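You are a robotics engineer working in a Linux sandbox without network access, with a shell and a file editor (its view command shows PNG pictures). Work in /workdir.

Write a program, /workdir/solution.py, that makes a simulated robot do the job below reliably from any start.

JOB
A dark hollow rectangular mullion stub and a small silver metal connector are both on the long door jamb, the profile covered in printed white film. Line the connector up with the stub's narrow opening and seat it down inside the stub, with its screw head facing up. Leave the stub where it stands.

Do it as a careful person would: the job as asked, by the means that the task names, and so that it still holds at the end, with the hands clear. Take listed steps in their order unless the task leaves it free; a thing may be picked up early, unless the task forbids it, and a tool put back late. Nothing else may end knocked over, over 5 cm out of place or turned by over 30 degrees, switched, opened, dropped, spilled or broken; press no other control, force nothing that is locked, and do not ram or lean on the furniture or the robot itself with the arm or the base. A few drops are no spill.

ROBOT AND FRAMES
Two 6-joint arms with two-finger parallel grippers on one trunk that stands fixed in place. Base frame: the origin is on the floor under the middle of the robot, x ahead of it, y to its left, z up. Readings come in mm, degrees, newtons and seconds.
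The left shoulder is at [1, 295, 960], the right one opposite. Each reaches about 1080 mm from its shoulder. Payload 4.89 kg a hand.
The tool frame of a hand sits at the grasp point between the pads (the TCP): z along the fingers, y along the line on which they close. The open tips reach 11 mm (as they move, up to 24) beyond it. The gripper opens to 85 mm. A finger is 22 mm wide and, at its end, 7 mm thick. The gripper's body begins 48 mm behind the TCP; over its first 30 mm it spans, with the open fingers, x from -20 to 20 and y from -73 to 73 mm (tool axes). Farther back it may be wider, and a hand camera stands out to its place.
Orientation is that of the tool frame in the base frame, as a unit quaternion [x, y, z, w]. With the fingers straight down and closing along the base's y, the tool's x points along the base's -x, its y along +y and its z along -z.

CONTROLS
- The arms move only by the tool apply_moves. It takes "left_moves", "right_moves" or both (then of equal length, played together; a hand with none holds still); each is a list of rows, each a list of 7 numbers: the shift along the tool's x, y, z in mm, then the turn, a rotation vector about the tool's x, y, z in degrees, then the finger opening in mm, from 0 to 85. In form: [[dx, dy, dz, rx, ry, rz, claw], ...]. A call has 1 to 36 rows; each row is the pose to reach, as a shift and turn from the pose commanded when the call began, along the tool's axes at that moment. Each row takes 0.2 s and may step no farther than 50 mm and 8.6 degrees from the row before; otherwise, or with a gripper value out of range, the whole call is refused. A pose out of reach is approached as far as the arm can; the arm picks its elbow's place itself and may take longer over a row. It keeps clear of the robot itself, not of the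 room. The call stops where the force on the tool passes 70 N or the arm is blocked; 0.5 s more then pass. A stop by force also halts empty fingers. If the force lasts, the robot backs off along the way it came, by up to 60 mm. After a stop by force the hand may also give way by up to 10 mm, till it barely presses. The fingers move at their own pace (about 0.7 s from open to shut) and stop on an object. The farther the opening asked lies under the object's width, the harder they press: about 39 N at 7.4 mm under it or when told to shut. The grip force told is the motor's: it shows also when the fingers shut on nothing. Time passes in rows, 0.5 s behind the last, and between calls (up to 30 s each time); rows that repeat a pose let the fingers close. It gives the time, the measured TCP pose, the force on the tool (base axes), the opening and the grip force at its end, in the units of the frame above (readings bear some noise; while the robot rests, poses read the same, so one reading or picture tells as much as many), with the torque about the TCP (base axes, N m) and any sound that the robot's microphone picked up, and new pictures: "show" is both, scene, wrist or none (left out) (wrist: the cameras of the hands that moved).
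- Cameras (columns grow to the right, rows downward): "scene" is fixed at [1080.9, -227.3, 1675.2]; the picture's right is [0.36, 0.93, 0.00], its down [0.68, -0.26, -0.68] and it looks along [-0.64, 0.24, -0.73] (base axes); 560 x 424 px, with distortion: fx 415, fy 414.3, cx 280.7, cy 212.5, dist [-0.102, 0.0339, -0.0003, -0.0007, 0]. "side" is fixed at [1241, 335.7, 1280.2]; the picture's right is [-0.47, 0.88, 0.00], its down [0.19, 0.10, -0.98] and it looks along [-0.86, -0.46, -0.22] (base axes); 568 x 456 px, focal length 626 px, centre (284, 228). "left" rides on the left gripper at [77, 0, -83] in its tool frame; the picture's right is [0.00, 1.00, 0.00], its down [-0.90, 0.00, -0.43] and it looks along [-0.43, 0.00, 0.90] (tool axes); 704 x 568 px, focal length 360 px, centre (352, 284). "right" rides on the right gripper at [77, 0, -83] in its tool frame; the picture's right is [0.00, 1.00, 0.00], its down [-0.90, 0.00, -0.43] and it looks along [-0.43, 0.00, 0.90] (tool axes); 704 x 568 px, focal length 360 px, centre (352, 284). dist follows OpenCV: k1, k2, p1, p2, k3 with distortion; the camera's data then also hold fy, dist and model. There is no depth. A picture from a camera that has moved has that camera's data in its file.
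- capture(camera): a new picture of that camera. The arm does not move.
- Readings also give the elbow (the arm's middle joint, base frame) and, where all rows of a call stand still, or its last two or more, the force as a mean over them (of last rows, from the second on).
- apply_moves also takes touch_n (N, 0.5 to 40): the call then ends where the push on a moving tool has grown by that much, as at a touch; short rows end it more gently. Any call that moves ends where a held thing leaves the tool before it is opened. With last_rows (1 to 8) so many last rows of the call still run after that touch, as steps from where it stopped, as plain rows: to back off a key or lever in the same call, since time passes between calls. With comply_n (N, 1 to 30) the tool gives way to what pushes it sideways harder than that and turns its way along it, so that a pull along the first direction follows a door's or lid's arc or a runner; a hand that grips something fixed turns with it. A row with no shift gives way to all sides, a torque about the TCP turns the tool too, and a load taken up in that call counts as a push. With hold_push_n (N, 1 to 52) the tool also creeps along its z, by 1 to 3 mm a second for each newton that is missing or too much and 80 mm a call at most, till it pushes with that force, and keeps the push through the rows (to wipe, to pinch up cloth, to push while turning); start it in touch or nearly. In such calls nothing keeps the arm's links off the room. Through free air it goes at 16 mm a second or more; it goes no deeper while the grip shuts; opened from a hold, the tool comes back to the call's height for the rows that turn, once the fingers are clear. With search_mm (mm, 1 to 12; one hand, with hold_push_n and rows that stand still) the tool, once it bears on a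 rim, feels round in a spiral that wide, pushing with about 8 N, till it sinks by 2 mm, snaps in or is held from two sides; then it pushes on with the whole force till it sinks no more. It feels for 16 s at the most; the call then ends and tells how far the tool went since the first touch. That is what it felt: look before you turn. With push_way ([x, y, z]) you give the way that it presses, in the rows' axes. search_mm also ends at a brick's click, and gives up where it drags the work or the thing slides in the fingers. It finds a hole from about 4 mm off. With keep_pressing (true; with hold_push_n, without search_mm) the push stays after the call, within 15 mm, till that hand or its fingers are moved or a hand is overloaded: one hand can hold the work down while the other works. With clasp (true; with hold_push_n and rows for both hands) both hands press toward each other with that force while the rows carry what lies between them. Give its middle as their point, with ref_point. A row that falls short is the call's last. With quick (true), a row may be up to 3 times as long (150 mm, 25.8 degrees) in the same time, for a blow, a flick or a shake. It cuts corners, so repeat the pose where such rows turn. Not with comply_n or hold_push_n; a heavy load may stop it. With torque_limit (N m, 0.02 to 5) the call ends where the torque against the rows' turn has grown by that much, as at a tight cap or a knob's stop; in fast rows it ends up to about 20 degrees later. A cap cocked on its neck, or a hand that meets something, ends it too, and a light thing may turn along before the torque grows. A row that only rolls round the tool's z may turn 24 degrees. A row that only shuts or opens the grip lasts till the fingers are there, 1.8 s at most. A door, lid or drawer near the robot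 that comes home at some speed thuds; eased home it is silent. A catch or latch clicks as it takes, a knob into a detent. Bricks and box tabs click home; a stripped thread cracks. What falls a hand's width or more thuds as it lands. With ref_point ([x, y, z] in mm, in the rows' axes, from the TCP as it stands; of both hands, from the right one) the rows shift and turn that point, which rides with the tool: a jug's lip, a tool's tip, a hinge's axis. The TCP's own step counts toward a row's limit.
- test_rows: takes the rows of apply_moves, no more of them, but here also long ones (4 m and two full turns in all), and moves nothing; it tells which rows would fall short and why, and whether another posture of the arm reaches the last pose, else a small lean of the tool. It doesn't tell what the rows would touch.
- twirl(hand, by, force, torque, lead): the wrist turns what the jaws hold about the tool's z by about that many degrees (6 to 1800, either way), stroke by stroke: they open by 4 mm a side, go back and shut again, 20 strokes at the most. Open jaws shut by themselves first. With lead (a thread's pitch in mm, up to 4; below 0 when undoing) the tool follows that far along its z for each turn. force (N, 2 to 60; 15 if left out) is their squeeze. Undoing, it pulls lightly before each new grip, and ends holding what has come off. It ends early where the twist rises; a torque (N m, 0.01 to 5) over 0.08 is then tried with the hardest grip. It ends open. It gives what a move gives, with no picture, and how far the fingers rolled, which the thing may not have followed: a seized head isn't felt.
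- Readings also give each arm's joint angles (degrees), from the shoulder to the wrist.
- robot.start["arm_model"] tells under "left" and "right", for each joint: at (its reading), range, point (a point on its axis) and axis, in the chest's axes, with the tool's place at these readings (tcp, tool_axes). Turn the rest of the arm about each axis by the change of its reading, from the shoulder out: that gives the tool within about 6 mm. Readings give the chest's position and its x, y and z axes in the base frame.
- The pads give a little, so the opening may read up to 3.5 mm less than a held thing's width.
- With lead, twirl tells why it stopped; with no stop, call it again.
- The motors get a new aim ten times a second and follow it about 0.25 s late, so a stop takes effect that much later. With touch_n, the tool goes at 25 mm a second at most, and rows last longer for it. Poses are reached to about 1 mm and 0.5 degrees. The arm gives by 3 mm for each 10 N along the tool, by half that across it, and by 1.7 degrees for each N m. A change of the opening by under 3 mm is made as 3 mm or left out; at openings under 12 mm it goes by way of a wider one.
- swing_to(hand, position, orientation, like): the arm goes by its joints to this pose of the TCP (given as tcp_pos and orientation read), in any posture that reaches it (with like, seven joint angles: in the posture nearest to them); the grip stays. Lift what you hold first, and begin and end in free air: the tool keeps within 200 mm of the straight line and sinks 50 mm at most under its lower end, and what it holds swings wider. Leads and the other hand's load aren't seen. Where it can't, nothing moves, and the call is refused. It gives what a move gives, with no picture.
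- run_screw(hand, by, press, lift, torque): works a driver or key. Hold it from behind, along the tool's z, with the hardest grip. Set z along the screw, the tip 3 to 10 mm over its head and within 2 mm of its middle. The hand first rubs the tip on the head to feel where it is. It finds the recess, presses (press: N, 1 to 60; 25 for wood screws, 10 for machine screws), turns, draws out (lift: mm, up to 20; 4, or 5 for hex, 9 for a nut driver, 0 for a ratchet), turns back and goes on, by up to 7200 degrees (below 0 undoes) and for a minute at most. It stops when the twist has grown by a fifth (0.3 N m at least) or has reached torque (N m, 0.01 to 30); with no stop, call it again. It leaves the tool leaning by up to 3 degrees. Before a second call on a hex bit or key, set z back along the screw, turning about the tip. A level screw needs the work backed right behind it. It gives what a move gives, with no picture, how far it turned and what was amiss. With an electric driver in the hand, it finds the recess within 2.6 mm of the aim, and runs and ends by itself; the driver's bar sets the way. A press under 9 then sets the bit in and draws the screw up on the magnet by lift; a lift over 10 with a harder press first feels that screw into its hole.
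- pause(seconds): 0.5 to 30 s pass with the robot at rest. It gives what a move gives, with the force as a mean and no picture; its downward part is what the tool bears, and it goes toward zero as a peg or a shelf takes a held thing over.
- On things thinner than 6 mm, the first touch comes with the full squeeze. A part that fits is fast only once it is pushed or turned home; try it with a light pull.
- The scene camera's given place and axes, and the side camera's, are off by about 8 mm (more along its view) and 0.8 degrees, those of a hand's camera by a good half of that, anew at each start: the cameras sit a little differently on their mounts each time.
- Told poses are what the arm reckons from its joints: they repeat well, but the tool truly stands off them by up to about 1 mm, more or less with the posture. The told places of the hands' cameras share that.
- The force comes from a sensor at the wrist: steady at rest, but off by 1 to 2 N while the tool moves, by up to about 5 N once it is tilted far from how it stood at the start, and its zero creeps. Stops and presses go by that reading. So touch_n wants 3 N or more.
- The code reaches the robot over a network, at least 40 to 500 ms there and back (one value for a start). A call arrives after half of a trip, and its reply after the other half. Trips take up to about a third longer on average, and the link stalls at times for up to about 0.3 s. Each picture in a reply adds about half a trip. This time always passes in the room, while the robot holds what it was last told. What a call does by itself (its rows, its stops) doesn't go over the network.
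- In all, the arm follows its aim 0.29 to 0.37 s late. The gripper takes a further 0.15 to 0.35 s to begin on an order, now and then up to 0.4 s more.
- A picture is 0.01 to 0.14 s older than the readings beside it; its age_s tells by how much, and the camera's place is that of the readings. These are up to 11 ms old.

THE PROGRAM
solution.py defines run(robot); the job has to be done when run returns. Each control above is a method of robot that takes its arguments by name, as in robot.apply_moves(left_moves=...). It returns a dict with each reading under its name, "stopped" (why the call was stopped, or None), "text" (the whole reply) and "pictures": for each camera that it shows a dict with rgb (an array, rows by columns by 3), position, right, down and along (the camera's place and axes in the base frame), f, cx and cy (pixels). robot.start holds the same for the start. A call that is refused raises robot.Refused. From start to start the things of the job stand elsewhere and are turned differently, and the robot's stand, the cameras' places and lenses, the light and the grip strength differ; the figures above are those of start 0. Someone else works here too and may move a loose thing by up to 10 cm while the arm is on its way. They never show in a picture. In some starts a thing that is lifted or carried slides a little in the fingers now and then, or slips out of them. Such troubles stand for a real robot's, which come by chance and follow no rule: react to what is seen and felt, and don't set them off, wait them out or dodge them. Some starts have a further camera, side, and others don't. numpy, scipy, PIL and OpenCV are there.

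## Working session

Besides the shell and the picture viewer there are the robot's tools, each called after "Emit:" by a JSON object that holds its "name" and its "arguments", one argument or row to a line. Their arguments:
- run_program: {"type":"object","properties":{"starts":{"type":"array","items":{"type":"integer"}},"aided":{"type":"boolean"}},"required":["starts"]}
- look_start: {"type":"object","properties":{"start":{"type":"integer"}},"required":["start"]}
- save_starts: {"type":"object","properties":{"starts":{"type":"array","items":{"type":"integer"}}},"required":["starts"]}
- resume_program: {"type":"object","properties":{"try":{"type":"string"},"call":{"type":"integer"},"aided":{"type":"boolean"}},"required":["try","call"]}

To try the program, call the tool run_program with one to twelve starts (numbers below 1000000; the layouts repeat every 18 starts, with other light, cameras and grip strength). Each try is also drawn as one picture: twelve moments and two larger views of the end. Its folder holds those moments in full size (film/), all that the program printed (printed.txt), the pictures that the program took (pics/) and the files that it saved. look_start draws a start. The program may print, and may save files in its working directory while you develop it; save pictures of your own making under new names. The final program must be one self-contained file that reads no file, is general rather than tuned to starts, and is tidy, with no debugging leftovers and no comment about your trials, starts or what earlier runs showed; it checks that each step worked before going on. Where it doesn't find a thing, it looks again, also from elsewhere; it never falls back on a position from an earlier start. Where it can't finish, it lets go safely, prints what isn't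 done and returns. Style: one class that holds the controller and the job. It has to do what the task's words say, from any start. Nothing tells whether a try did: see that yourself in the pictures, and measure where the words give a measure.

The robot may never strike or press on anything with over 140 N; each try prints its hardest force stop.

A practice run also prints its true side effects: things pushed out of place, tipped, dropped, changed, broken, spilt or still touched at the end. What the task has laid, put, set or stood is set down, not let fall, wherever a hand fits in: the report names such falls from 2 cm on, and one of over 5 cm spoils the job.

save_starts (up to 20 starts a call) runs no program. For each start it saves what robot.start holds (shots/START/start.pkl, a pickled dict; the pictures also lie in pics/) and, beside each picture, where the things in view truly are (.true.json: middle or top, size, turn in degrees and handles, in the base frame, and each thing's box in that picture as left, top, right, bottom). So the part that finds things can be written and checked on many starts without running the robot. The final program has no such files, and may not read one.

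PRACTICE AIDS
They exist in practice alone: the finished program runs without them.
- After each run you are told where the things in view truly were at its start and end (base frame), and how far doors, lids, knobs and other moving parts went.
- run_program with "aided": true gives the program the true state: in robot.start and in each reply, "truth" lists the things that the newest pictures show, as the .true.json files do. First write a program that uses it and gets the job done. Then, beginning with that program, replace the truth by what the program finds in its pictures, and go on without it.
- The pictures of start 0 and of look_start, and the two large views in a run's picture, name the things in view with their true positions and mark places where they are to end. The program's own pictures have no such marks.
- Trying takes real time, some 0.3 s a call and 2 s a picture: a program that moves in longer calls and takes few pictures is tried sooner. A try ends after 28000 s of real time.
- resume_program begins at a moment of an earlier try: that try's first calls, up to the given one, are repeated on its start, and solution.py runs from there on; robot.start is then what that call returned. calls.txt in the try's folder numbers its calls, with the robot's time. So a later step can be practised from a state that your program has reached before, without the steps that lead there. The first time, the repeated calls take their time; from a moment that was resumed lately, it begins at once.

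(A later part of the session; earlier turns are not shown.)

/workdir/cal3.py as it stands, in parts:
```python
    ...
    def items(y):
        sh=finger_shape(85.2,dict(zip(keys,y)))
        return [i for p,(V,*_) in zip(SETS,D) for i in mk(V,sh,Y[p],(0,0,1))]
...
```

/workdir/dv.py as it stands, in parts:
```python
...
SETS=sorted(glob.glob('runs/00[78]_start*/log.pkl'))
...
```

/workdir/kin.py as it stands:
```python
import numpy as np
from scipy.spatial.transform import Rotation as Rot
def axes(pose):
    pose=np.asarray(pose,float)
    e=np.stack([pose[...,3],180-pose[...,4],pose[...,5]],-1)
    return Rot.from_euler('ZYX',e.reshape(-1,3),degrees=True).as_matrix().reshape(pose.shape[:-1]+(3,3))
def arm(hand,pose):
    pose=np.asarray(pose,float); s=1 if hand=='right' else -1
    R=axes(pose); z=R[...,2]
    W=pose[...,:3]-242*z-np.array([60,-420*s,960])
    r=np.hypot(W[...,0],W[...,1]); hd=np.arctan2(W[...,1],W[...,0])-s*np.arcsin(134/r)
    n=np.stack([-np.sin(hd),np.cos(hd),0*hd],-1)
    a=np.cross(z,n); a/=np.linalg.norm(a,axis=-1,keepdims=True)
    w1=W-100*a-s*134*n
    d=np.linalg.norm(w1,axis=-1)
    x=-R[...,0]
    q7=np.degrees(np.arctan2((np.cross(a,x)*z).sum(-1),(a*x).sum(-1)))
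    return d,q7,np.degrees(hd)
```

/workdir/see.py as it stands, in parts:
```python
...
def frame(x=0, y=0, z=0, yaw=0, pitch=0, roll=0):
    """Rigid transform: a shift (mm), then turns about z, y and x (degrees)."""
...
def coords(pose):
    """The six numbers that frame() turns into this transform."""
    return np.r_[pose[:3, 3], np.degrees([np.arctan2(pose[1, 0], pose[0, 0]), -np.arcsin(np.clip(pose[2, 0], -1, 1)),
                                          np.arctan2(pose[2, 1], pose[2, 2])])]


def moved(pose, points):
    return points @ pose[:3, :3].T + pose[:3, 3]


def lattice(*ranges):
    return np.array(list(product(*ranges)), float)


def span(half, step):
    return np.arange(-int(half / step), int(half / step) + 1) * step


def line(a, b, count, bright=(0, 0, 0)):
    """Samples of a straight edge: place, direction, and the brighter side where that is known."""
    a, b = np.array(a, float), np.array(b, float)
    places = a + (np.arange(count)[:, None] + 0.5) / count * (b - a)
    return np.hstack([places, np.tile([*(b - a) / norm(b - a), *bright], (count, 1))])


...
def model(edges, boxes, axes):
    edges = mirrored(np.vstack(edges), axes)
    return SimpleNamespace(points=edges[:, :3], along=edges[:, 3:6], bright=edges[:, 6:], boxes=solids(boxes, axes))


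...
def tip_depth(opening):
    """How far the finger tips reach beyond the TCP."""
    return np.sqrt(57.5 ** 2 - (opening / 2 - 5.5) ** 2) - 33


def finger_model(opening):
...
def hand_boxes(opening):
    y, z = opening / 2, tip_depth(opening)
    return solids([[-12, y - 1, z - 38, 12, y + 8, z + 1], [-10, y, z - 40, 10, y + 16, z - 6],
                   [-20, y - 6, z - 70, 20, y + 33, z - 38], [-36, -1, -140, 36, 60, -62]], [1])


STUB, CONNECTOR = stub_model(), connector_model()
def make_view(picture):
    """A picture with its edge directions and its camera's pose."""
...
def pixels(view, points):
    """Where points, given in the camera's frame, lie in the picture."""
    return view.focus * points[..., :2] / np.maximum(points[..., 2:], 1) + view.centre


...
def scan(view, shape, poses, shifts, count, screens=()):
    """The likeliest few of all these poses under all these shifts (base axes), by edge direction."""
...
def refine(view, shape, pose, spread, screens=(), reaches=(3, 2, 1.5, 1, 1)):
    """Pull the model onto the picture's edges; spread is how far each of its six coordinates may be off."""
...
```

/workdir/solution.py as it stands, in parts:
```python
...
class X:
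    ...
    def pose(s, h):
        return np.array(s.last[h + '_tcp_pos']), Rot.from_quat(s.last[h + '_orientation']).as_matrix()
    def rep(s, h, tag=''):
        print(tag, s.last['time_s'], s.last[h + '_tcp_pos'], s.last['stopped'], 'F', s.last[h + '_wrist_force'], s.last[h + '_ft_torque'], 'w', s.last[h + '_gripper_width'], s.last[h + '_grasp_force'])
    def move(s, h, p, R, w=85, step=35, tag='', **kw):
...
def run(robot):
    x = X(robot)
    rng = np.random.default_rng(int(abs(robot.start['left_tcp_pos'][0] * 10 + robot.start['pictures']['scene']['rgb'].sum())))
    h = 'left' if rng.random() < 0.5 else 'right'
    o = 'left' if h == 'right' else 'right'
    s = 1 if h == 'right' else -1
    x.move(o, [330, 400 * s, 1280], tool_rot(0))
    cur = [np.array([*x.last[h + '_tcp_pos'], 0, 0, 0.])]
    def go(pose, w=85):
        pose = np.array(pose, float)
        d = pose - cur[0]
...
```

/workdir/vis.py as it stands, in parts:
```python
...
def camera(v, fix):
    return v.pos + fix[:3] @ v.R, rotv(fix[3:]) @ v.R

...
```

```bash
cd /workdir; cat > job.py <<'E'


HANDS = {"left": 1, "right": -1}
DOWN = frame(pitch=180)
MOUNT = frame(77, 0, -83, 90, 0, -25.5)
LENGTH, WIDTH, RIM = 62, 42, 45
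BORE = frame(x=1.5)
JAMB_HEIGHT, FILM_HALF = 975, 47.2
REACH, LOW, HIGH, HOVER = 810, 22, RIM + 13, 65
FILM = model([line((-200, FILM_HALF, 0), (200, FILM_HALF, 0), 60, (0, -1, 0))], [], [1])
STUB_BULK = np.array([[-54.5, -27, 0], [63, 27, RIM]])


def film_contrast(view, pose, along, across):
    """How much a white band with dark grooves beside it stands out, for each place of its middle."""
    band = np.arange(across[0] - 55, across[-1] + 56)
    at = pixels(view, moved(inv(view.camera) @ pose, lattice(along, band, [0]))).reshape(len(along), -1, 2)
    grey = cv2.remap(view.image, at.astype(np.float32), None, cv2.INTER_LINEAR, borderMode=cv2.BORDER_REPLICATE).mean(2)

    def level(offset, width):
        return cv2.blur(grey, (width, 1))[:, 55 + offset:55 + offset + len(across)]

    return np.min([level(44, 5) - level(51, 5), level(-44, 5) - level(-51, 5),
                   level(0, 81) - level(51, 5), level(0, 81) - level(-51, 5)], axis=0)


def apart(a, b, symmetry=180):
    """Coordinates of b in the frame a, for a thing that looks the same after a turn by symmetry."""
    gap = coords(inv(a) @ b)
    gap[3] = (gap[3] + symmetry / 2) % symmetry - symmetry / 2
    return gap


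def level(pose):
    return frame(*coords(pose)[:4])


def filled(boxes):
    return np.vstack([lattice(*(np.linspace(a, b, int((b - a) / 8) + 2) for a, b in box.T)) for box in boxes])


@lru_cache(None)
def hand_points(opening):
    return filled([*hand_boxes(opening), np.array([[40, -28, -120], [105, 28, -66]])])


CONNECTOR_POINTS = filled([np.array([[-31, -21, 0], [31, 21, 30]])])


def posture(hand, tool):
    """For a tool pose: how far the arm is stretched, its last joint's angle and its heading."""
    side, fingers = HANDS[hand], tool[:3, 2]
    wrist = tool[:3, 3] - 242 * fingers - [60, 420 * side, 960]
    heading = np.arctan2(wrist[1], wrist[0]) + side * np.arcsin(134 / max(norm(wrist[:2]), 134))
    shoulder = np.array([-np.sin(heading), np.cos(heading), 0])
    link = np.cross(fingers, shoulder)
    link /= norm(link)
    twist = np.arctan2(link @ tool[:3, 1], -link @ tool[:3, 0])
    return norm(wrist - 100 * link + side * 134 * shoulder), np.degrees(twist), np.degrees(heading)


def to_aim(hand, tool):
    """A tool pose as six coordinates, its yaw counted so that the wrist stays clear of its end stops."""
    aim, heading = coords(tool @ DOWN), posture(hand, tool)[2]
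    aim[3] = heading + (aim[3] - heading + 180) % 360 - 180
    return aim


def to_tool(aim):
    return frame(*aim) @ DOWN


def reachable(hand, tool, spare=0):
    stretch, twist, _ = posture(hand, tool)
    return stretch <= REACH - spare and abs(twist) <= 168 - spare


def between(a, b, pace, turn=5.5):
    count = int(max(norm(b[:3] - a[:3]) / pace, norm(b[3:] - a[3:]) / turn)) + 1
    return np.linspace(a, b, count + 1)[1:]


def grip_on(turn, tilt):
    """The tool's pose on the connector; a turn of +-90 takes it by its ends, 0 or 180 by its cheeks."""
    width, height = (LENGTH, 24) if turn % 180 else (WIDTH, 21)
    return frame(0, 0, height, turn, tilt) @ DOWN @ frame(z=10 - tip_depth(width)), width


class Setback(Exception):
    """A step did not work; the job goes on from a fresh look."""


class ConnectorJob:
    def __init__(self, robot):
        self.robot = robot
        self.readings = dict(robot.start)
        self.opening = dict.fromkeys(HANDS, 85)
        self.mounts = {hand: [] for hand in HANDS}
        self.hand = None
        self.jamb = self.jamb_end = self.stub = self.connector = None
        self.held = self.picked_at = None

    # Moving

    def tool(self, hand=None):
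        hand = hand or self.hand
        pose = frame(*self.readings[hand + "_tcp_pos"])
        pose[:3, :3] = Rotation.from_quat(self.readings[hand + "_orientation"]).as_matrix()
        return pose

    def width(self):
        return self.readings[self.hand + "_gripper_width"]

    def send(self, rows, **options):
        rows = [[*map(float, row), float(self.opening[self.hand])] for row in rows]
        self.readings.update(self.robot.apply_moves(**{self.hand + "_moves": rows}, **options))
        return self.readings["stopped"]

    def set_fingers(self, opening):
        self.opening[self.hand] = opening
        self.send(np.zeros((3, 6)))

    def follow(self, stations, pace=30, origin=None, **options):
        """Take the tool through these poses; tells whether a touch ended the move."""
        origin = self.tool() if origin is None else origin
        aims = [to_aim(self.hand, origin)]
        for station in stations:
            aims += list(between(aims[-1], to_aim(self.hand, station), pace))
        tools = [self.within_reach(to_tool(aim)) for aim in aims[1:]]
        while tools:
            rows = []
            while tools and len(rows) < 36:
                step = inv(origin) @ tools[0]
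                turn = Rotation.from_matrix(step[:3, :3]).as_rotvec(degrees=True)
                if rows and norm(turn) > 85:
                    break
                rows.append([*step[:3, 3], *turn])
                last = tools.pop(0)
            stopped = self.send(rows, **options)
            self.check_hold()
            if stopped and "touch_n" in options:
                return True
            origin = self.tool()
            if stopped or norm(origin[:3, 3] - last[:3, 3]) > 5:
                raise Setback(f"the {self.hand} arm did not get there ({stopped})")
        return False

    def within_reach(self, tool):
        inward = np.array([60, 420 * HANDS[self.hand]]) - tool[:2, 3]
        while posture(self.hand, tool)[0] > REACH + 2:
            tool = frame(*inward / norm(inward)) @ tool
        return tool

    def travel(self, target):
        """Go to a pose, passing well above everything on the jamb."""
        here, safe = self.tool(), JAMB_HEIGHT + RIM + 55
        if norm(here[:3, 3] - target[:3, 3]) < 25 and norm(apart(here, target, 360)[3:]) < 15:
            self.follow([target])
        else:
            self.follow([frame(z=max(0, safe - pose[2, 3])) @ pose for pose in (here, target)] + [target])

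    def park(self):
        self.travel(frame(330, 400 * HANDS[self.hand], 1280) @ DOWN)

    def use(self, hand):
        """Make this the working hand, with the other one out of its way."""
        if hand != self.hand:
            self.hand = next(other for other in HANDS if other != hand)
            self.park()
            self.hand = hand

    def check_hold(self):
        if self.held and self.width() < self.held.width - 5:
            self.held = None
            raise Setback("the connector slipped out of the fingers")

    # Seeing

    def look(self):
        """A picture from the working hand; the fingers in it show how its camera really sits."""
        self.readings.update(self.robot.pause(seconds=0.5))
        self.check_hold()
        view = make_view(self.robot.capture(camera=self.hand)["pictures"][self.hand])
        view.tool = view.camera @ inv(MOUNT)
        view.screens = [(hand_boxes(self.width()), view.tool)]
        mounts = self.mounts[self.hand]
        if self.width() > 83:
            fingers = finger_model(self.width())
            shifts = lattice(span(14, 1.3), span(14, 1.3), span(24, 2)) @ view.camera[:3, :3].T
            (_, guess), = scan(view, fingers, [view.tool], shifts, 1)
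            fit = refine(view, fingers, guess, [3, 3, 3, 0.3, 0.3, 0.3])
            if fit.quality > 0.55:
                mounts.append(coords(inv(fit.pose) @ view.camera))
        if not mounts:
            raise Setback(f"the {self.hand} camera does not show its fingers clearly")
        view.camera = view.tool @ frame(*np.median(mounts, axis=0))
        return view

    def look_from(self, x, y, height, lean=0):
        """Look down at the jamb from this place of the camera, leaning the view away from the robot."""
        turned = frame(pitch=-lean) @ frame(yaw=90 * HANDS[self.hand], pitch=25.5) @ DOWN
        self.opening[self.hand] = 85
        self.travel(frame(*np.array([x, y, JAMB_HEIGHT + height]) - moved(turned, MOUNT[:3, 3])) @ turned)
        return self.look()

    def find_jamb(self, view):
        across, tries = span(160, 1), []
        for yaw in span(12, 1):
            pose = frame(view.camera[0, 3] + 110, view.camera[1, 3], JAMB_HEIGHT, yaw)
            contrast = film_contrast(view, pose, span(130, 10), across).mean(0)
            tries.append((contrast.max(), pose @ frame(y=across[contrast.argmax()])))
        contrast, pose = max(tries, key=lambda entry: entry[0])
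        fit = refine(view, FILM, pose, [0.01, 3, 3, 1, 0.01, 0.01], view.screens)
        if contrast > 1 and fit.quality > 0.4:
            along = np.arange(-330, 100, 5)
            plain = film_contrast(view, fit.pose, along, [0])[:, 0] > 0.3 * contrast
            self.jamb = fit.pose @ frame(x=along[np.convolve(plain, np.ones(3), "valid").argmax()])

    def best_fit(self, view, shape, hits, screens):
        """The best of these rough poses of a thing that stands level, or None if none is convincing."""
        def fit(pose):
            return refine(view, shape, pose, [4, 4, 4, 4, 0.5, 0.5], screens)

        fits = [fit(pose) for _, pose in sorted(hits, key=lambda hit: -hit[0])[:12]]
        best = max((f for f in fits if f.share > 0.3), key=lambda f: f.quality, default=None)
        if best and shape is STUB:
            best = max(best, *(fit(best.pose @ frame(x, yaw=180)) for x in (2, 5, 8)), key=lambda f: f.quality)
        return best if best and best.quality > (0.52 if shape is STUB else 0.5) else None

    def search(self, view, shape, screens=(), heights=(0,)):
        """Look for a thing along all of the jamb that this picture shows."""
        hits = []
        for x, z in product(range(0, 720, 90), heights):
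            place = self.jamb @ frame(x, 0, z)
            at = pixels(view, moved(inv(view.camera), place[:3, 3]))
            if (np.abs(at - view.centre) < view.centre + 60).all():
                poses = [place @ frame(yaw=yaw) for yaw in range(0, 360 if shape is STUB else 180, 6)]
                hits += scan(view, shape, poses, lattice(span(46, 2.5), span(60, 2.5), [0]), 8)
        return self.best_fit(view, shape, hits, [*view.screens, *screens])

    def track(self, view, shape, pose, screens=()):
        """Look for a thing about where it was."""
        screens = [*view.screens, *screens]
        poses = [level(pose) @ frame(yaw=yaw) for yaw in span(6, 2)]
        hits = scan(view, shape, poses, lattice(span(12, 1), span(12, 1), span(4, 2)), 4, screens)
        return self.best_fit(view, shape, hits, screens)

    def stub_screen(self):
        return [] if self.stub is None else [(STUB.boxes, self.stub)]

    def survey(self):
        """Find the jamb, the stub and the connector from above; where one is missing, look from elsewhere."""
        self.stub = self.connector = None
        rounds = [(0, 260, (0,)), (-60, 200, (0, RIM)), (60, 200, (0, RIM))]
        for attempt, (y, height, levels) in enumerate(rounds):
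            self.use("left" if y > 0 else "right" if y < 0 else self.hand or "right")
            for x, lean in ((590, 0), (760, 0), (880, 20)):
                view = self.look_from(x, y, height, lean)
                if self.jamb is None:
                    self.find_jamb(view)
                if self.jamb is None:
                    continue
                stub = self.search(view, STUB) if self.stub is None else None
                if stub and stub.share > 0.7:
                    self.stub = level(stub.pose)
                part = self.search(view, CONNECTOR, self.stub_screen(), levels) if self.connector is None else None
                if part and part.share > 0.7:
                    self.connector = level(part.pose)
                if self.stub is not None and self.connector is not None:
                    return
        raise Setback("the stub was not found" if self.stub is None else "no upright connector was found")

    def see_connector(self, view):
        """Update the places of the loose connector and, if it is in view, of the stub."""
        stub = self.track(view, STUB, self.stub)
        if stub and stub.share > 0.6:
            self.stub = level(stub.pose)
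        part = (self.track(view, CONNECTOR, self.connector, self.stub_screen())
                or self.search(view, CONNECTOR, self.stub_screen()))
        if not part:
            raise Setback("the connector is not where it was")
        self.connector = level(part.pose) if abs(coords(inv(self.connector) @ part.pose)[3]) < 90 else level(part.pose) @ frame(yaw=180)

    def see_held(self, view):
        """Measure how the connector sits between the pads, and return its pose."""
        expected = view.tool @ inv(self.held.grip)
        pads = view.tool @ frame(z=12)
        poses = [pads @ frame(pitch=turn) @ inv(pads) @ expected for turn in span(20, 2.5)]
        shifts = lattice(span(10, 0.7), span(1.4, 0.7), span(14, 0.7)) @ view.tool[:3, :3].T
        spread = [1, 3, 3, 1, 0.5, 1.5] if self.held.width == LENGTH else [3, 1, 3, 1, 1.5, 0.5]
        hits = scan(view, CONNECTOR, poses, shifts, 4, view.screens) + [(0, expected)]
        fit = max((refine(view, CONNECTOR, pose, spread, view.screens) for _, pose in hits), key=lambda f: f.quality)
        if fit.quality < 0.36:
            raise Setback("the connector does not sit properly in the fingers")
        self.held.grip = inv(fit.pose) @ view.tool
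        return fit.pose

    def seated(self):
        gap = np.abs(apart(self.stub @ BORE, self.connector))
        return bool((gap[:4] < [19, 6, 5, 9]).all())

    # Planning

    def stub_gap(self, points):
        local = moved(inv(self.stub), points)
        return np.maximum(STUB_BULK[0] - local, local - STUB_BULK[1]).max(1).min()

    def room_for(self, tool, opening):
        """Whether the hand is clear of the stub, the jamb and the channel across the jamb's near end."""
        points = moved(tool, hand_points(opening))
        along, _, up = moved(inv(self.jamb), points).T
        return self.stub_gap(points) > 3 and up.min() > 2 and np.maximum(along, up - RIM).min() > 3

    def approach(self, part, grip):
        """Tool poses from the place for looking down to the grip."""
        tool = part @ grip
        return [tool @ frame(z=HOVER * share / tool[2, 2]) for share in (1, 0.7, 0.4, 0.2, 0)]

    def can_grip(self, hand, part, grip, width):
        way = self.approach(part, grip)
        return (all(reachable(hand, tool, 6) for tool in way) and self.room_for(way[-1], width)
                and all(self.room_for(tool, width + 16) for tool in way))

    def route(self, hand, start, goal, grip, width):
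        """Tool poses that carry the connector to above the goal: low over the jamb, high near the stub."""
        load = np.vstack([moved(inv(grip), CONNECTOR_POINTS), hand_points(width)])
        first = to_aim(hand, start @ grip)
        tools = [to_tool(aim) for aim in (first, *between(first, to_aim(hand, goal @ grip), 20))]
        tools = [frame(z=goal[2, 3] - moved(tool @ inv(grip), CONNECTOR_POINTS)[:, 2].min()) @ tool for tool in tools]
        near = [self.stub_gap(moved(frame(z=LOW - 8) @ tool, load)) < 6 for tool in tools]
        return [frame(z=HIGH if any(near[max(k - 1, 0):k + 2]) else LOW) @ tool for k, tool in enumerate(tools)]

    def can_carry(self, hand, start, goal, grip, width):
        return (reachable(hand, goal @ grip, 6)
                and all(reachable(hand, tool, 6) for tool in self.route(hand, start, goal, grip, width)))

    def plan_insertion(self, part):
        """The easiest way to take the connector by its ends straight into the stub, if there is one."""
        options = []
        for hand, turn, tilt, flip in product(HANDS, (-90, 90), span(15, 5), (0, 180)):
            grip, width = grip_on(turn, tilt)
            goal = self.stub @ BORE @ frame(yaw=flip)
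            swing = abs(to_aim(hand, goal @ grip)[3] - to_aim(hand, part @ grip)[3])
            stretch = max(posture(hand, place @ grip)[0] for place in (part, goal))
            cost = abs(tilt) + swing / 20 + max(0, stretch - 740) / 15 + 3 * (hand != self.hand)
            options.append(SimpleNamespace(hand=hand, grip=grip, width=width, goal=goal, cost=cost, final=True))
        return next((way for way in sorted(options, key=lambda way: way.cost)
                     if self.can_grip(way.hand, part, way.grip, way.width)
                     and self.can_carry(way.hand, part, way.goal, way.grip, way.width)), None)

    def plan_fetch(self, part):
        """A way to shift the connector along the jamb to where it can be taken by its ends, or else nearer."""
        grips = [(abs(tilt) + 10 * (turn % 180 == 0) + 3 * (hand != self.hand), hand, *grip_on(turn, tilt))
                 for hand, turn, tilt in product(HANDS, (-90, 0, 90, 180), span(55, 5))]
        grips = [entry for entry in sorted(grips, key=lambda entry: entry[0]) if self.can_grip(entry[1], part, *entry[2:])]
        spots = []
        for x, yaw in product(range(60, 520, 20), (0, -30, 30, -60, 60, 90)):
            spot = frame(*moved(self.jamb, np.array([x, 0, 0]))[:2], self.stub[2, 3], coords(part)[3] + yaw)
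            if self.stub_gap(moved(spot, CONNECTOR_POINTS)) > 15 and abs(yaw) < 1:
                then = self.plan_insertion(spot)
                shift = norm(spot[:3, 3] - part[:3, 3])
                if then or spot[0, 3] < part[0, 3] - 25:
                    spots.append((then.cost + shift / 15 if then else 1000 + x, spot))
        for (_, spot), (_, hand, grip, width) in product(sorted(spots, key=lambda entry: entry[0]), grips):
            if self.can_grip(hand, spot, grip, width) and self.can_carry(hand, part, spot, grip, width):
                return SimpleNamespace(hand=hand, grip=grip, width=width, goal=spot, final=False)
        raise Setback("neither hand can get at the connector")

    # The job

    def pick(self):
        """Grip the connector, planning anew as long as it turns out to lie elsewhere."""
        for _ in range(5):
            planned_for = self.connector
            plan = self.plan_insertion(planned_for) or self.plan_fetch(planned_for)
            self.use(plan.hand)
            self.opening[self.hand] = 85
            self.travel(self.approach(planned_for, plan.grip)[0])
            view = self.look()
            self.see_connector(view)
            gap = apart(planned_for, self.connector)
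            if norm(gap[:3]) < 8 and abs(gap[3]) < 5:
                break
        else:
            raise Setback("the connector does not stay in one place")
        way = self.approach(self.connector, plan.grip)
        self.opening[self.hand] = plan.width + 16
        self.follow(way[1:3], 15, view.tool)
        if self.follow(way[3:], 5, touch_n=5):
            raise Setback("the fingers touched something on the way down")
        view = self.look()
        part = refine(view, CONNECTOR, self.connector, [3, 3, 2, 3, 0.5, 0.5], view.screens, (6, 4, 3, 2, 1.5, 1, 1))
        if part.quality < 0.36:
            raise Setback("the connector is not between the fingers")
        self.set_fingers(plan.width - 9)
        if abs(self.width() - plan.width) > 3.5:
            raise Setback("the fingers did not close on the connector")
        self.held = SimpleNamespace(grip=inv(self.connector) @ view.tool, width=plan.width)
        self.picked_at = self.connector
        return plan

    def carry(self, goal):
        way = self.route(self.hand, self.tool() @ inv(self.held.grip), goal, self.held.grip, self.held.width)
        self.follow(way[:1], 10)
        self.see_held(self.look())
        self.follow(self.route(self.hand, self.tool() @ inv(self.held.grip), goal, self.held.grip, self.held.width), 22)

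    def lower(self, goal, origin=None):
        """Lower the connector on to the goal till it touches; tells whether it got all the way down."""
        touched = self.follow([goal @ frame(z=-6) @ self.held.grip], 4, origin, touch_n=4)
        self.connector = self.tool() @ inv(self.held.grip)
        return touched and self.connector[2, 3] - goal[2, 3] < 12

    def release(self, margin):
        """Open the fingers by this margin and draw them back up."""
        width, grip, self.held = self.held.width, self.held.grip, None
        self.set_fingers(width + margin)
        return grip

    def set_down(self, spot):
        self.carry(spot)
        if not self.lower(spot):
            raise Setback("the connector did not come to stand on the jamb")
        self.connector = level(self.connector)
        grip = self.release(16)
        self.follow(self.approach(self.connector, grip)[::-1], 15)

    def line_up(self, goal):
        """Bring the connector just over the bore by what the hand's camera shows of both."""
        for _ in range(6):
            view = self.look()
            part = self.see_held(view)
            screens = [(CONNECTOR.boxes, part)]
            stub = self.track(view, STUB, self.stub, screens) or self.search(view, STUB, screens)
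            if not stub:
                raise Setback("the stub is not where it was")
            self.stub = level(stub.pose)
            goal = min((self.stub @ BORE @ frame(yaw=flip) for flip in (0, 180)), key=lambda g: abs(apart(goal, g, 360)[3]))
            gap = apart(goal, part, 360)
            if (np.abs(gap[[0, 1, 3, 5]]) < [1.2, 0.7, 0.8, 2.5]).all():
                return goal, view.tool
            self.follow([goal @ frame(z=HIGH if norm(gap[:2]) > 3 else RIM + 6) @ self.held.grip], 15, view.tool)
        raise Setback("the connector could not be lined up with the stub")

    def insert(self, goal):
        self.carry(goal)
        for _ in range(4):
            goal, origin = self.line_up(goal)
            if self.lower(goal, origin):
                self.release(3.5)
                self.follow([frame(z=HOVER) @ self.tool()], 8)
                return
            print("The connector caught on the stub; lining it up again.")
            self.follow([goal @ frame(z=HIGH) @ self.held.grip], 8)
        raise Setback("the connector does not go into the stub")

    def check(self):
        """Look whether the connector stands in the stub."""
        self.set_fingers(85)
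        view = self.look()
        self.connector = level(self.connector)
        self.see_connector(view)

    def withdraw(self):
        """Put down whatever is held and lift the hand clear."""
        if self.held:
            self.follow([frame(z=max(0, self.stub[2, 3] + HIGH - (self.tool() @ inv(self.held.grip))[2, 3])) @ self.tool()], 10)
            self.set_down(self.picked_at)
        if self.hand:
            self.follow([frame(z=max(0, JAMB_HEIGHT + RIM + 55 - self.tool()[2, 3])) @ self.tool()], 10)

    def run(self):
        trouble, fresh = None, False
        for _ in range(10):
            try:
                if not fresh:
                    self.withdraw()
                    self.survey()
                    fresh = True
                if self.seated():
                    self.park()
                    print("The connector is seated in the stub, screw head up.")
                    return
                plan = self.pick()
                if plan.final:
                    self.insert(plan.goal)
                    self.check()
                else:
                    self.set_down(plan.goal)
            except (Setback, self.robot.Refused) as setback:
                trouble, fresh = setback, False
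                print(f"Setback: {setback}.")
        print(f"Not done: the connector is not seated in the stub ({trouble}).")


def run(robot):
    ConnectorJob(robot).run()
E
cat > dbg.py <<'E'


import pickle, time
_LOG = []
_TR = {}
np.set_printoptions(suppress=True, linewidth=200, precision=1)
class _Rob:
    def __init__(s, r): s.r = r; s.start = r.start; s.Refused = r.Refused; s.n = 0
    def __getattr__(s, name):
        def call(**kw):
            c = getattr(s.r, name)(**kw); s.n += 1
            for t in c.get('truth', []) or []: _TR[t['name']] = t
            if name == 'capture': s.pic = c['pictures'][kw['camera']]; s.fresh = {t['name']: t for t in c.get('truth', []) or []}
            if c.get('stopped') and name != 'capture': print('   [call %d stopped: %s]' % (s.n, c['stopped'][:90]))
            return c
        return call
def _truth(r):
    o = {}
    if 'short mullion stub bore' in r.fresh: b = r.fresh['short mullion stub bore']; o['stub'] = frame(*b['top'], b['yaw'])
    if 'mullion connector' in r.fresh: c = r.fresh['mullion connector']; o['conn'] = frame(*c['centre'][:2], c['centre'][2] - 15, c['yaw']); o['tilt'] = c['tilt']
    return o
def _wrap(name, after):
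    f = getattr(ConnectorJob, name)
    def g(self, *a, **k):
        r = f(self, *a, **k); after(self, r, *a); return r
    setattr(ConnectorJob, name, g)
def _look(self, v):
    import sys
    _LOG.append(dict(tag=sys._getframe(2).f_code.co_name, n=self.robot.n, hand=self.hand, pic={k: (cv2.imencode('.png', x)[1] if k == 'rgb' else x) for k, x in self.robot.pic.items()}, camera=v.camera, tool=v.tool, width=self.width(), truth=_truth(self.robot), stub=self.stub, conn=self.connector, held=self.held and self.held.grip.copy(), jamb=self.jamb, rd={k: x for k, x in self.readings.items() if k.startswith(self.hand) or k == 'time_s'}))
_wrap('look', _look)
def _fit(kind):
    def after(self, f, view, shape, *a):
        key = 'stub' if shape is STUB else 'conn'; t = _truth(self.robot)
        print('  ', len(_LOG) - 1, _LOG[-1]['tag'], kind, key, '%.2f %.2f' % (f.quality, f.share) if f else None, coords(f.pose)[:4] if f else '', ('err', apart(t[key], f.pose)[:4]) if f and key in t else '')
    return after
_wrap('search', _fit('search')); _wrap('track', _fit('track'))
def _held(self, p, view):
    t = _truth(self.robot)
    print('  ', len(_LOG) - 1, _LOG[-1]['tag'], 'held', coords(inv(self.held.grip) ), ('err', apart(t['conn'], p)) if 'conn' in t else '')
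_wrap('see_held', _held)
_wrap('pick', lambda self, p: print('picked', p.hand, p.width, 'final' if p.final else 'fetch', coords(p.grip @ DOWN)[3:5], coords(p.goal)[:4], 't', self.readings['time_s'], 'w', self.width()))
_wrap('lower', lambda self, ok, goal, *a: print('lowered', ok, apart(goal, self.connector), self.readings[self.hand + '_wrist_force'], 't', self.readings['time_s']))
_wrap('seated', lambda self, ok: print('seated', ok, apart(self.stub @ BORE, self.connector)[:4], 'stub', coords(self.stub)[:4], 'jamb', coords(self.jamb)[:4]))
def run(robot):
    job = ConnectorJob(_Rob(robot))
    try: job.run()
    finally:
        pickle.dump(_LOG, open('log.pkl', 'wb')); print('t', job.readings['time_s'], 'cpu', round(time.process_time()))
E
cat > build.sh <<'E'
#!/bin/bash
cd /workdir
if [ "$1" = final ]; then cat main.py > solution.py; else cat main.py dbg.py > solution.py; fi
E
chmod +x build.sh; cp solution.py collect.py
(echo '"""Seat the mullion connector inside the mullion stub on the door jamb."""'; echo 'from functools import lru_cache'; cat see.py job.py) > main.py
cat > tp.py <<'E'
from main import *
import json,time,glob
np.set_printoptions(suppress=True,linewidth=200,precision=0)
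import kin
for p in ([700,0,1050,30,10,0],[800,50,1010,-130,-30,10]):
    T=frame(*p[:3]); T[:3,:3]=kin.axes(p)
    for h in HANDS: print(kin.arm(h,p),posture(h,T))
class R: start={}
for k in range(18):
    th={}
    for f in glob.glob(f'shots/{k}/**/*.true.json',recursive=True):
        j=json.load(open(f))
        for t in (j if isinstance(j,list) else j['things']): th[t['name']]=t
    b=th['short mullion stub bore']; c=th['mullion connector']; e=th['jamb end channel']['centre']
    J=ConnectorJob(R); J.hand='right'; J.stub=frame(*b['top'],b['yaw']); J.jamb=frame(e[0],e[1]+2,975)
    part=frame(*c['centre'][:2],975,c['yaw']); s=''; t0=time.process_time()
    for _ in range(4):
        try: p=J.plan_insertion(part) or J.plan_fetch(part)
        except Setback as e: s+=' FAIL'; break
        s+=' | %s %d %s -> %s'%(p.hand,p.width,coords(p.grip@DOWN)[3:5],coords(p.goal)[[0,1,3]]); J.hand=p.hand
        if p.final: break
        part=p.goal
    print(k,c['centre'][:2],c['yaw'],s,round(time.process_time()-t0,1))
E
python tp.py
```

```text
(np.float64(711.2162508502932), np.float64(-55.41790900515783), np.float64(-25.826666236027393)) (np.float64(711.2162508502932), np.float64(-55.417909005157824), np.float64(-25.826666236027393))
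(np.float64(687.0064703346443), np.float64(-7.099225758135429), np.float64(22.792400370041705)) (np.float64(687.0064703346443), np.float64(-7.099225758135425), np.float64(22.792400370041705))
(np.float64(784.5126140993239), np.float64(100.38950714676403), np.float64(-25.99641740329013)) (np.float64(784.5126140993239), np.float64(100.38950714676403), np.float64(-25.99641740329013))
(np.float64(709.5933318182167), np.float64(148.71461425242248), np.float64(16.92275694255208)) (np.float64(709.5933318182167), np.float64(148.71461425242248), np.float64(16.92275694255208))
0 [825.0, -8.0] 79.0  | right 62 [-90. -10.] -> [600.  15. 108.] 0.0
1 [991.0, 3.0] 43.0  | right 42 [180.  40.] -> [774.   0.  43.] | right 62 [90. -0.] -> [648. -30.  -0.] 0.3
2 [902.0, -10.0] 172.0  | left 42 [180. -20.] -> [764.   0. 172.] | left 62 [-90.  -0.] -> [581. -28. 133.] 0.4Traceback (most recent call last):
  File "/workdir/tp.py", line 14, in <module>
    b=th['short mullion stub bore']; c=th['mullion connector']; e=th['jamb end channel']['centre']
      ~~^^^^^^^^^^^^^^^^^^^^^^^^^^^
KeyError: 'short mullion stub bore'
```

```bash
cd /workdir; cat > lay.py <<'E'
from dv import *
L={}
for p in SETS:
    Lg=pickle.load(open(p,'rb')); th={}
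    for l in Lg:
        for t in l[2].get('truth',[]): th[t['name']]=t
    k=int(p.split('start')[1].split('/')[0])%18
    b=th['short mullion stub bore']; c=th['mullion connector']; e=th['jamb end channel']['centre']
    L[k]=([*b['top'][:2],b['yaw']],[*c['centre'][:2],c['yaw']],[e[0],e[1]+2])
pickle.dump(L,open('lay.pkl','wb'))
for k in sorted(L): print(k,L[k])
E
python lay.py
cat > tp.py <<'E'
from main import *
import time,pickle,sys
np.set_printoptions(suppress=True,linewidth=200,precision=0)
class R: start={}
L=pickle.load(open('lay.pkl','rb'))
def go(b,c,e):
    J=ConnectorJob(R); J.hand='right'; J.stub=frame(*b[:2],975,b[2]); J.jamb=frame(e[0],e[1],975)
    part=frame(*c[:2],975,c[2]); s=''; t0=time.process_time()
    for _ in range(4):
        try: p=J.plan_insertion(part) or J.plan_fetch(part)
        except Setback as e: s+=' FAIL'; break
        s+=' | %s %d %s -> %s'%(p.hand,p.width,coords(p.grip@DOWN)[3:5],coords(p.goal)[[0,1,3]]); J.hand=p.hand
        if p.final: break
        part=p.goal
    return s+' %.1f'%(time.process_time()-t0)
if __name__=='__main__':
  for k in sorted(L): print(k,L[k][1],go(*L[k]))
E
python tp.py
```

```text
0 ([600.0, 14.0, 108.0], [825.0, -8.0, 79.0], [524.0, 0.0])
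1 ([650.0, -30.0, 180.0], [991.0, 3.0, 43.0], [574.0, 0.0])
2 ([582.0, -29.0, 133.0], [902.0, -10.0, 172.0], [524.0, 0.0])
3 ([613.0, 8.0, -102.0], [882.0, 16.0, 139.0], [574.0, 0.0])
4 ([591.0, 9.0, 154.0], [736.0, -28.0, 17.0], [524.0, 0.0])
5 ([600.0, -36.0, -106.0], [953.0, -59.0, 81.0], [524.0, -50.0])
6 ([698.0, 61.0, -73.0], [905.0, 41.0, -116.0], [524.0, 50.0])
7 ([747.0, -52.0, 84.0], [902.0, -39.0, -157.0], [524.0, -50.0])
8 ([631.0, -5.0, -21.0], [900.0, -27.0, 166.0], [524.0, 0.0])
9 ([737.0, -34.0, -75.0], [878.0, -36.0, -27.0], [524.0, -50.0])
10 ([633.0, -32.0, -146.0], [751.0, -49.0, -21.0], [524.0, -50.0])
11 ([588.0, 38.0, 47.0], [975.0, 47.0, -146.0], [524.0, 50.0])
12 ([544.0, 23.0, -91.0], [759.0, -12.0, -84.0], [524.0, 0.0])
13 ([703.0, 18.0, 1.0], [940.0, 3.0, -85.0], [574.0, 0.0])
14 ([840.0, 60.0, -156.0], [960.0, 79.0, -83.0], [524.0, 50.0])
15 ([651.0, 57.0, -148.0], [946.0, 69.0, 122.0], [574.0, 50.0])
16 ([640.0, 4.0, 7.0], [968.0, 10.0, 103.0], [524.0, 0.0])
17 ([611.0, -20.0, 180.0], [959.0, 38.0, -11.0], [524.0, 0.0])
0 [825.0, -8.0, 79.0]  | right 62 [-90. -10.] -> [600.  15. 108.] 0.0
1 [991.0, 3.0, 43.0]  | right 42 [180.  40.] -> [774.   0.  43.] | right 62 [90. -0.] -> [648. -30.  -0.] 0.3
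2 [902.0, -10.0, 172.0]  | left 42 [180. -20.] -> [764.   0. 172.] | left 62 [-90.  -0.] -> [581. -28. 133.] 0.4
3 [882.0, 16.0, 139.0]  | right 62 [-90. -20.] -> [774.   0. 139.] | right 62 [-90.  -0.] -> [613.   7.  78.] 0.5
4 [736.0, -28.0, 17.0]  | right 62 [90. -0.] -> [590.  10. -26.] 0.0
5 [953.0, -59.0, 81.0]  | right 62 [-90. -30.] -> [804. -50.  81.] | right 62 [90. -0.] -> [600. -37.  74.] 0.4
6 [905.0, 41.0, -116.0]  | left 62 [ 90. -15.] -> [698.  60. -73.] 0.0
7 [902.0, -39.0, -157.0]  | right 42 [180. -15.] -> [ 644.  -50. -157.] | right 62 [90. -0.] -> [747. -51. -96.] 0.3
8 [900.0, -27.0, 166.0]  | right 42 [ 0. 20.] -> [764.   0. 166.] | right 62 [-90.  -0.] -> [632.  -6. 159.] 0.3
9 [878.0, -36.0, -27.0]  | right 62 [ 90. -15.] -> [737. -35. -75.] 0.0
10 [751.0, -49.0, -21.0]  | right 62 [-90.  -0.] -> [632. -33.  34.] 0.0
11 [975.0, 47.0, -146.0]  | left 62 [-90.  35.] -> [ 804.   50. -146.] | left 62 [90. -0.] -> [ 589.   39. -133.] 0.3
12 [759.0, -12.0, -84.0]  | right 62 [90. -0.] -> [544.  22. -91.] 0.0
13 [940.0, 3.0, -85.0]  | left 62 [-90.  30.] -> [834.   0. -85.] | left 62 [-90.  10.] -> [704.  18.   1.] 0.3
14 [960.0, 79.0, -83.0]  | left 62 [-90.  30.] -> [724.  50. -83.] | left 62 [ 90. -10.] -> [ 839.   59. -156.] 0.8
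15 [946.0, 69.0, 122.0]  | right 62 [-90. -35.] -> [794.  50. 122.] | left 62 [-90.  -0.] -> [ 650.   56. -148.] 0.3
16 [968.0, 10.0, 103.0]  | left 62 [90. 45.] -> [804.   0. 103.] | left 62 [-90.  -5.] -> [ 641.    4. -173.] 0.3
17 [959.0, 38.0, -11.0]  | right 42 [180.  50.] -> [784.   0. -11.] | right 62 [-90.   5.] -> [610. -20.  -0.] 0.4
```

```bash
cd /workdir; ./build.sh; python -c "import solution"
```

```text
(no output)
```

Emit:
{"name": "run_program", "arguments": {
  "starts": [0,1,14],
  "aided": true
}}

```text
start 0: the program ran to its end; ended at 64 s after 33 calls; force stops 0; side effects: none; picture: runs/009_start0/film.png
truly, at the start (base frame, mm): mullion connector middle [825.0, -8.0, 990.0], turned 79.0 degrees; short mullion stub bore top [600.0, 14.0, 975.0], turned 108.0 degrees; jamb end channel middle [524.0, -2.0, 959.0], slid to 7.0 (shut 0.0, open 20.0); short mullion stub middle [599.0, 18.0, 997.0], turned 108.0 degrees
truly, at the end (base frame, mm): mullion connector middle [600.0, 15.0, 990.0], turned 108.0 degrees; short mullion stub bore top [600.0, 14.0, 975.0], turned 108.0 degrees
truly, parts that move: jamb end channel slides from 0 (shut) to 20 (open) mm: 7 at the start, 7 to 7 on the way, 7 at the end; first connector far cheek slides from 0 (shut) to 3 (open) mm: 3.2 at the start, 3.2 to 3.2 on the way, 3.2 at the end; first connector screw turns from 0 (shut) to 1800 (open) degrees: 1800 at the start, 1800 to 1800 on the way, 1800 at the end; first connector near cheek slides from 0 (shut) to 3 (open) mm: 3.2 at the start, 3.2 to 3.2 on the way, 3.2 at the end; first connector screw shank slides from 0 (shut) to 4 (open) mm: 4 at the start, 4 to 4 on the way, 4 at the end
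   0 look_from search stub 0.78 1.00 [600.   12.7 976.2 107.6] ('err', array([-1.3,  0.4,  1.2, -0.4]))
   0 look_from search conn 0.64 0.43 [822.   -8.6 976.   77.7] ('err', array([-1.1,  2.9,  1. , -1.3]))
   1 look_from search conn 0.71 0.99 [823.4  -8.3 976.9  79.1] ('err', array([-0.7,  1.6,  1.9,  0.1]))
seated False [ -88.9 -206.6    0.6  -28.4] stub [600.   12.7 976.2 107.6] jamb [528.3  -0.1 974.6  -0. ]
   2 pick track stub None  
   2 pick track conn 0.63 1.00 [824.1  -8.7 976.   78.9] ('err', array([-0.8,  0.7,  1. , -0.1]))
picked right 62 final [-90. -10.] [599.6  14.1 976.2 107.6] t 33.8 w 61.9
   4 carry held [   3.5   -0.3   33.    90.     0.  -170. ] ('err', array([-0.3,  0.5,  0.1, -0. , -0.1,  0.3]))
   5 line_up held [   2.9   -0.5   33.3   90.    -0.1 -170.7] ('err', array([-0. , -0.6,  0.7,  0.3,  0.2, -1. ]))
   5 line_up track stub 0.81 0.74 [600.5  12.7 975.4 107.4] ('err', array([-1.4, -0.1,  0.4, -0.6]))
   6 line_up held [   2.7   -0.5   33.4   90.    -0.2 -170.8] ('err', array([ 0.1,  0.1,  0.5,  0.3,  0.1, -0. ]))
   6 line_up track stub 0.82 0.64 [600.4  12.6 975.5 107.4] ('err', array([-1.5,  0. ,  0.5, -0.6]))
   [call 27 stopped: stopped in row 15 (right hand): the force on the tool changed by as much as was asked; the]
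lowered True [-0.1 -0.6 -0.  -0.1  0.1 -0.1] [-0.2, -0.7, 1.9] t 50.1
   7 check track stub 0.71 1.00 [599.8  12.7 975.5 107.5] ('err', array([-1.2,  0.6,  0.5, -0.5]))
   7 check track conn 0.60 0.71 [599.8  14.2 976.2 107.5] ('err', array([-0.8,  0.4,  1.2, -0.5]))
seated True [-0.1 -0.5  0.7  0.1] stub [599.8  12.7 975.5 107.5] jamb [528.3  -0.1 974.6  -0. ]
The connector is seated in the stub, screw head up.
t 63.9 cpu 4

start 1: the program ran to its end; ended at 127 s after 69 calls; force stops 0; side effects: none; picture: runs/009_start1/film.png
truly, at the start (base frame, mm): mullion connector middle [991.0, 3.0, 990.0], turned 43.0 degrees; short mullion stub bore top [650.0, -30.0, 975.0], turned 180.0 degrees; short mullion stub middle [646.0, -30.0, 997.0], turned 180.0 degrees; jamb end channel middle [574.0, -2.0, 959.0], slid to 7.0 (shut 0.0, open 20.0); driver bit middle [583.0, -377.0, 810.0], turned 4.0 degrees; driver bit middle [583.0, -388.0, 810.0], turned 4.0 degrees; short black offcut middle [634.0, -372.0, 812.0], turned 16.0 degrees; small bit box middle [583.0, -383.0, 807.0], turned -86.0 degrees; long grey offcut middle [475.0, -401.0, 805.0], turned -80.0 degrees
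truly, at the end (base frame, mm): mullion connector middle [650.0, -29.0, 990.0], turned 0.0 degrees; short mullion stub bore top [650.0, -30.0, 975.0], turned 180.0 degrees
truly, parts that move: jamb end channel slides from 0 (shut) to 20 (open) mm: 7 at the start, 7 to 7 on the way, 7 at the end; first connector far cheek slides from 0 (shut) to 3 (open) mm: 3.2 at the start, 3.2 to 3.2 on the way, 3.2 at the end; first connector screw turns from 0 (shut) to 1800 (open) degrees: 1800 at the start, 1800 to 1800 on the way, 1800 at the end; first connector near cheek slides from 0 (shut) to 3 (open) mm: 3.2 at the start, 3.2 to 3.2 on the way, 3.2 at the end; first connector screw shank slides from 0 (shut) to 4 (open) mm: 4 at the start, 4 to 4 on the way, 4 at the end
[989.8   2.7 975.8  43.6] ('err', array([-1.1,  0.6,  0.8,  0.6]))
picked right 42 fetch [180.  40.] [769.2  -0.3 976.5  43.2] t 34.0 w 42.0
   [call 20 stopped: stopped in row 3 (right hand): the held thing left the tool; the commanded pose is now the]
Setback: the connector slipped out of the fingers.
   5 look_from search stub 0.73 0.89 [650.  -30.2 976.1 179.6] ('err', array([-0. ,  0.2,  1.1, -0.4]))
   5 look_from search conn None  
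   6 look_from search conn 0.63 0.52 [987.2   3.5 975.6  45.2] ('err', array([-1.6,  0.9,  0.6, -0.8]))
   7 look_from search conn 0.68 1.00 [987.3   3.8 977.3  45.6] ('err', array([-1.3,  1.1,  2.3, -0.4]))
seated False [-338.6  -36.2    1.2   46. ] stub [650.  -30.2 976.1 179.6] jamb [609.2  -0.4 974.4   0. ]
   8 pick track stub None  
   8 pick track conn 0.51 0.99 [987.   5. 976.  45.] ('err', array([-0.7,  2.2,  1. , -1. ]))
picked left 62 fetch [-90. -40.] [809.2  -0.3 976.1  45.6] t 76.2 w 62.0
   10 carry held [  26.3   -0.4   34.6   90.    -0.  -124.8] ('err', array([-0.6,  4.7,  4.9,  0.8,  0. , 15.5]))
   [call 45 stopped: stopped in row 7 (left hand): the force on the tool changed by as much as was asked; the c]
lowered True [-0.   0.1  7.1  0.1 -0.1  0.1] [0.5, 1.0, -1.8] t 84.2
seated False [-160.4  -31.     7.1   46.1] stub [650.  -30.2 976.1 179.6] jamb [609.2  -0.4 974.4   0. ]
   11 pick track stub 0.89 0.38 [651.5 -30.2 975.9 179.9] ('err', array([-1.5,  0.2,  0.9, -0.1]))
   11 pick track conn 0.67 1.01 [807.8   1.1 977.   46.1] ('err', array([-0.7,  0.9,  2. ,  0.1]))
picked left 62 final [-90.  -5.] [648.5 -30.2 976.1  -0.4] t 101.2 w 62.0
   13 carry held [   0.2   -0.1   34.1   90.1   -0.2 -175.4] ('err', array([-0.7, -0.4,  0. ,  0.2,  0.2, -0.3]))
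   14 line_up held [   0.6   -0.    34.1   90.2   -0.2 -174. ] ('err', array([-0.1, -0.4,  0.2,  0.3,  0.2,  1.3]))
   14 line_up track stub 0.74 0.65 [651.  -29.9 975.7 179.7] ('err', array([-1. , -0.1,  0.7, -0.3]))
   [call 62 stopped: stopped in row 17 (left hand): the force on the tool changed by as much as was asked; the ]
lowered True [ 0.1  0.  -0.5  0.   0.   0.3] [0.1, 0.8, 1.8] t 113.1
   15 check track stub 0.78 1.00 [650.8 -30.3 975.8 179.8] ('err', array([-0.8,  0.3,  0.8, -0.2]))
   15 check track conn 0.75 0.71 [649.5 -29.6 976.4   0.2] ('err', array([-0.5, -0.6,  1.4,  0.2]))
seated True [-0.2 -0.7  0.5  0.4] stub [650.8 -30.3 975.8 179.8] jamb [609.2  -0.4 974.4   0. ]
The connector is seated in the stub, screw head up.
t 127.2 cpu 9

start 14: the program ran to its end; ended at 100 s after 53 calls; force stops 0; side effects: none; picture: runs/009_start14/film.png
truly, at the start (base frame, mm): mullion connector middle [960.0, 79.0, 990.0], turned -83.0 degrees; short mullion stub bore top [840.0, 60.0, 975.0], turned -156.0 degrees; jamb end channel middle [524.0, 48.0, 959.0], slid to 7.0 (shut 0.0, open 20.0); driver bit middle [533.0, -327.0, 810.0], turned 4.0 degrees
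truly, at the end (base frame, mm): mullion connector middle [839.0, 61.0, 990.0], turned -156.0 degrees; short mullion stub bore top [839.0, 60.0, 975.0], turned -156.0 degrees
truly, parts that move: jamb end channel slides from 0 (shut) to 20 (open) mm: 7 at the start, 7 to 7 on the way, 7 at the end; first connector near cheek slides from 0 (shut) to 3 (open) mm: 3.2 at the start, 3.2 to 3.2 on the way, 3.2 at the end; first connector screw turns from 0 (shut) to 1800 (open) degrees: 1800 at the start, 1800 to 1800 on the way, 1800 at the end; first connector far cheek slides from 0 (shut) to 3 (open) mm: 3.2 at the start, 3.2 to 3.2 on the way, 3.2 at the end; first connector screw shank slides from 0 (shut) to 4 (open) mm: 4 at the start, 4 to 4 on the way, 4 at the end
m search stub 0.73 0.34 [ 839.3   59.2  974.8 -156. ] ('err', array([ 0.9,  0.4, -0.2,  0. ]))
   0 look_from search conn None  
   1 look_from search stub 0.84 1.00 [ 839.8   60.   975.5 -156.1] ('err', array([ 0.2, -0. ,  0.5, -0.1]))
   1 look_from search conn 0.59 1.00 [959.2  78.4 975.3  96.7] ('err', array([ 0.5, -0.8,  0.3, -0.3]))
seated False [-118.2   31.5   -0.2   72.8] stub [ 839.8   60.   975.5 -156.1] jamb [530.   49.8 975.1  -0.1]
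   2 pick track stub 0.58 0.51 [ 842.5   62.4  976.1 -156. ] ('err', array([-3.3, -1.1,  1.1,  0. ]))
   2 pick track conn 0.82 1.00 [961.1  81.1 975.6  97.2] ('err', array([-1.9,  1.3,  0.6,  0.2]))
picked left 62 fetch [90. 30.] [730.   49.4 975.5  96.7] t 40.1 w 62.0
   4 carry held [ -13.     0.    30.5  -89.8    0.1 -149.8] ('err', array([-1.8,  1. , -0.9,  0.3,  0.1, -0. ]))
   [call 25 stopped: stopped in row 17 (left hand): the force on the tool changed by as much as was asked; the ]
lowered True [ 1.  -0.3 -0.7  0.1  0.   0.1] [-0.5, -0.8, 1.7] t 50.7
seated False [102.5 -35.7  -0.7  72.9] stub [ 839.8   60.   975.5 -156.1] jamb [530.   49.8 975.1  -0.1]
   5 pick track stub 0.68 1.00 [ 839.9   61.3  974.4 -156. ] ('err', array([-0.4, -1.2, -0.6,  0. ]))
   5 pick track conn 0.53 1.00 [729.8  50.3 975.3  96.7] ('err', array([-1.3, -0. ,  0.3,  0.7]))
picked left 62 final [-90. -10.] [838.4  59.3 975.5  23.9] t 72.5 w 62.0
   7 carry held [   3.6   -0.7   32.8   90.8   -0.7 -170.2] ('err', array([-1.2,  0.7,  0.3, -0.1,  0.4, -0.1]))
   8 line_up held [   2.8   -0.1   33.6   90.6   -0.6 -170.1] ('err', array([-1.1, -0. , -0.4, -0.6,  0.2, -0.1]))
   8 line_up track stub 0.74 0.74 [ 840.8   62.4  975.7 -155.9] ('err', array([-1.7, -1.9,  0.7,  0.1]))
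   9 line_up held [   2.9   -0.2   33.6   90.4   -0.7 -170.2] ('err', array([-0.7, -0.7, -0.4,  0. , -0.2, -0.2]))
   9 line_up track stub 0.62 0.68 [ 840.9   62.6  975.5 -156. ] ('err', array([-1.8, -2. ,  0.5,  0. ]))
   [call 47 stopped: stopped in row 15 (left hand): the force on the tool changed by as much as was asked; the ]
lowered True [ 0.1 -0.6 -0.3  0.1 -0.2 -0.2] [0.5, -0.5, 0.7] t 87.0
   10 check track stub 0.78 1.00 [ 840.1   63.   975.4 -156. ] ('err', array([-2.2, -2.3,  0.4, -0. ]))
   10 check track conn 0.75 0.71 [838.5  62.9 975.8  23.9] ('err', array([-0.3, -2. ,  0.8, -0.1]))
seated True [-0.  -0.6  0.4 -0.1] stub [ 840.1   63.   975.4 -156. ] jamb [530.   49.8 975.1  -0.1]
The connector is seated in the stub, screw head up.
t 100.1 cpu 6
```

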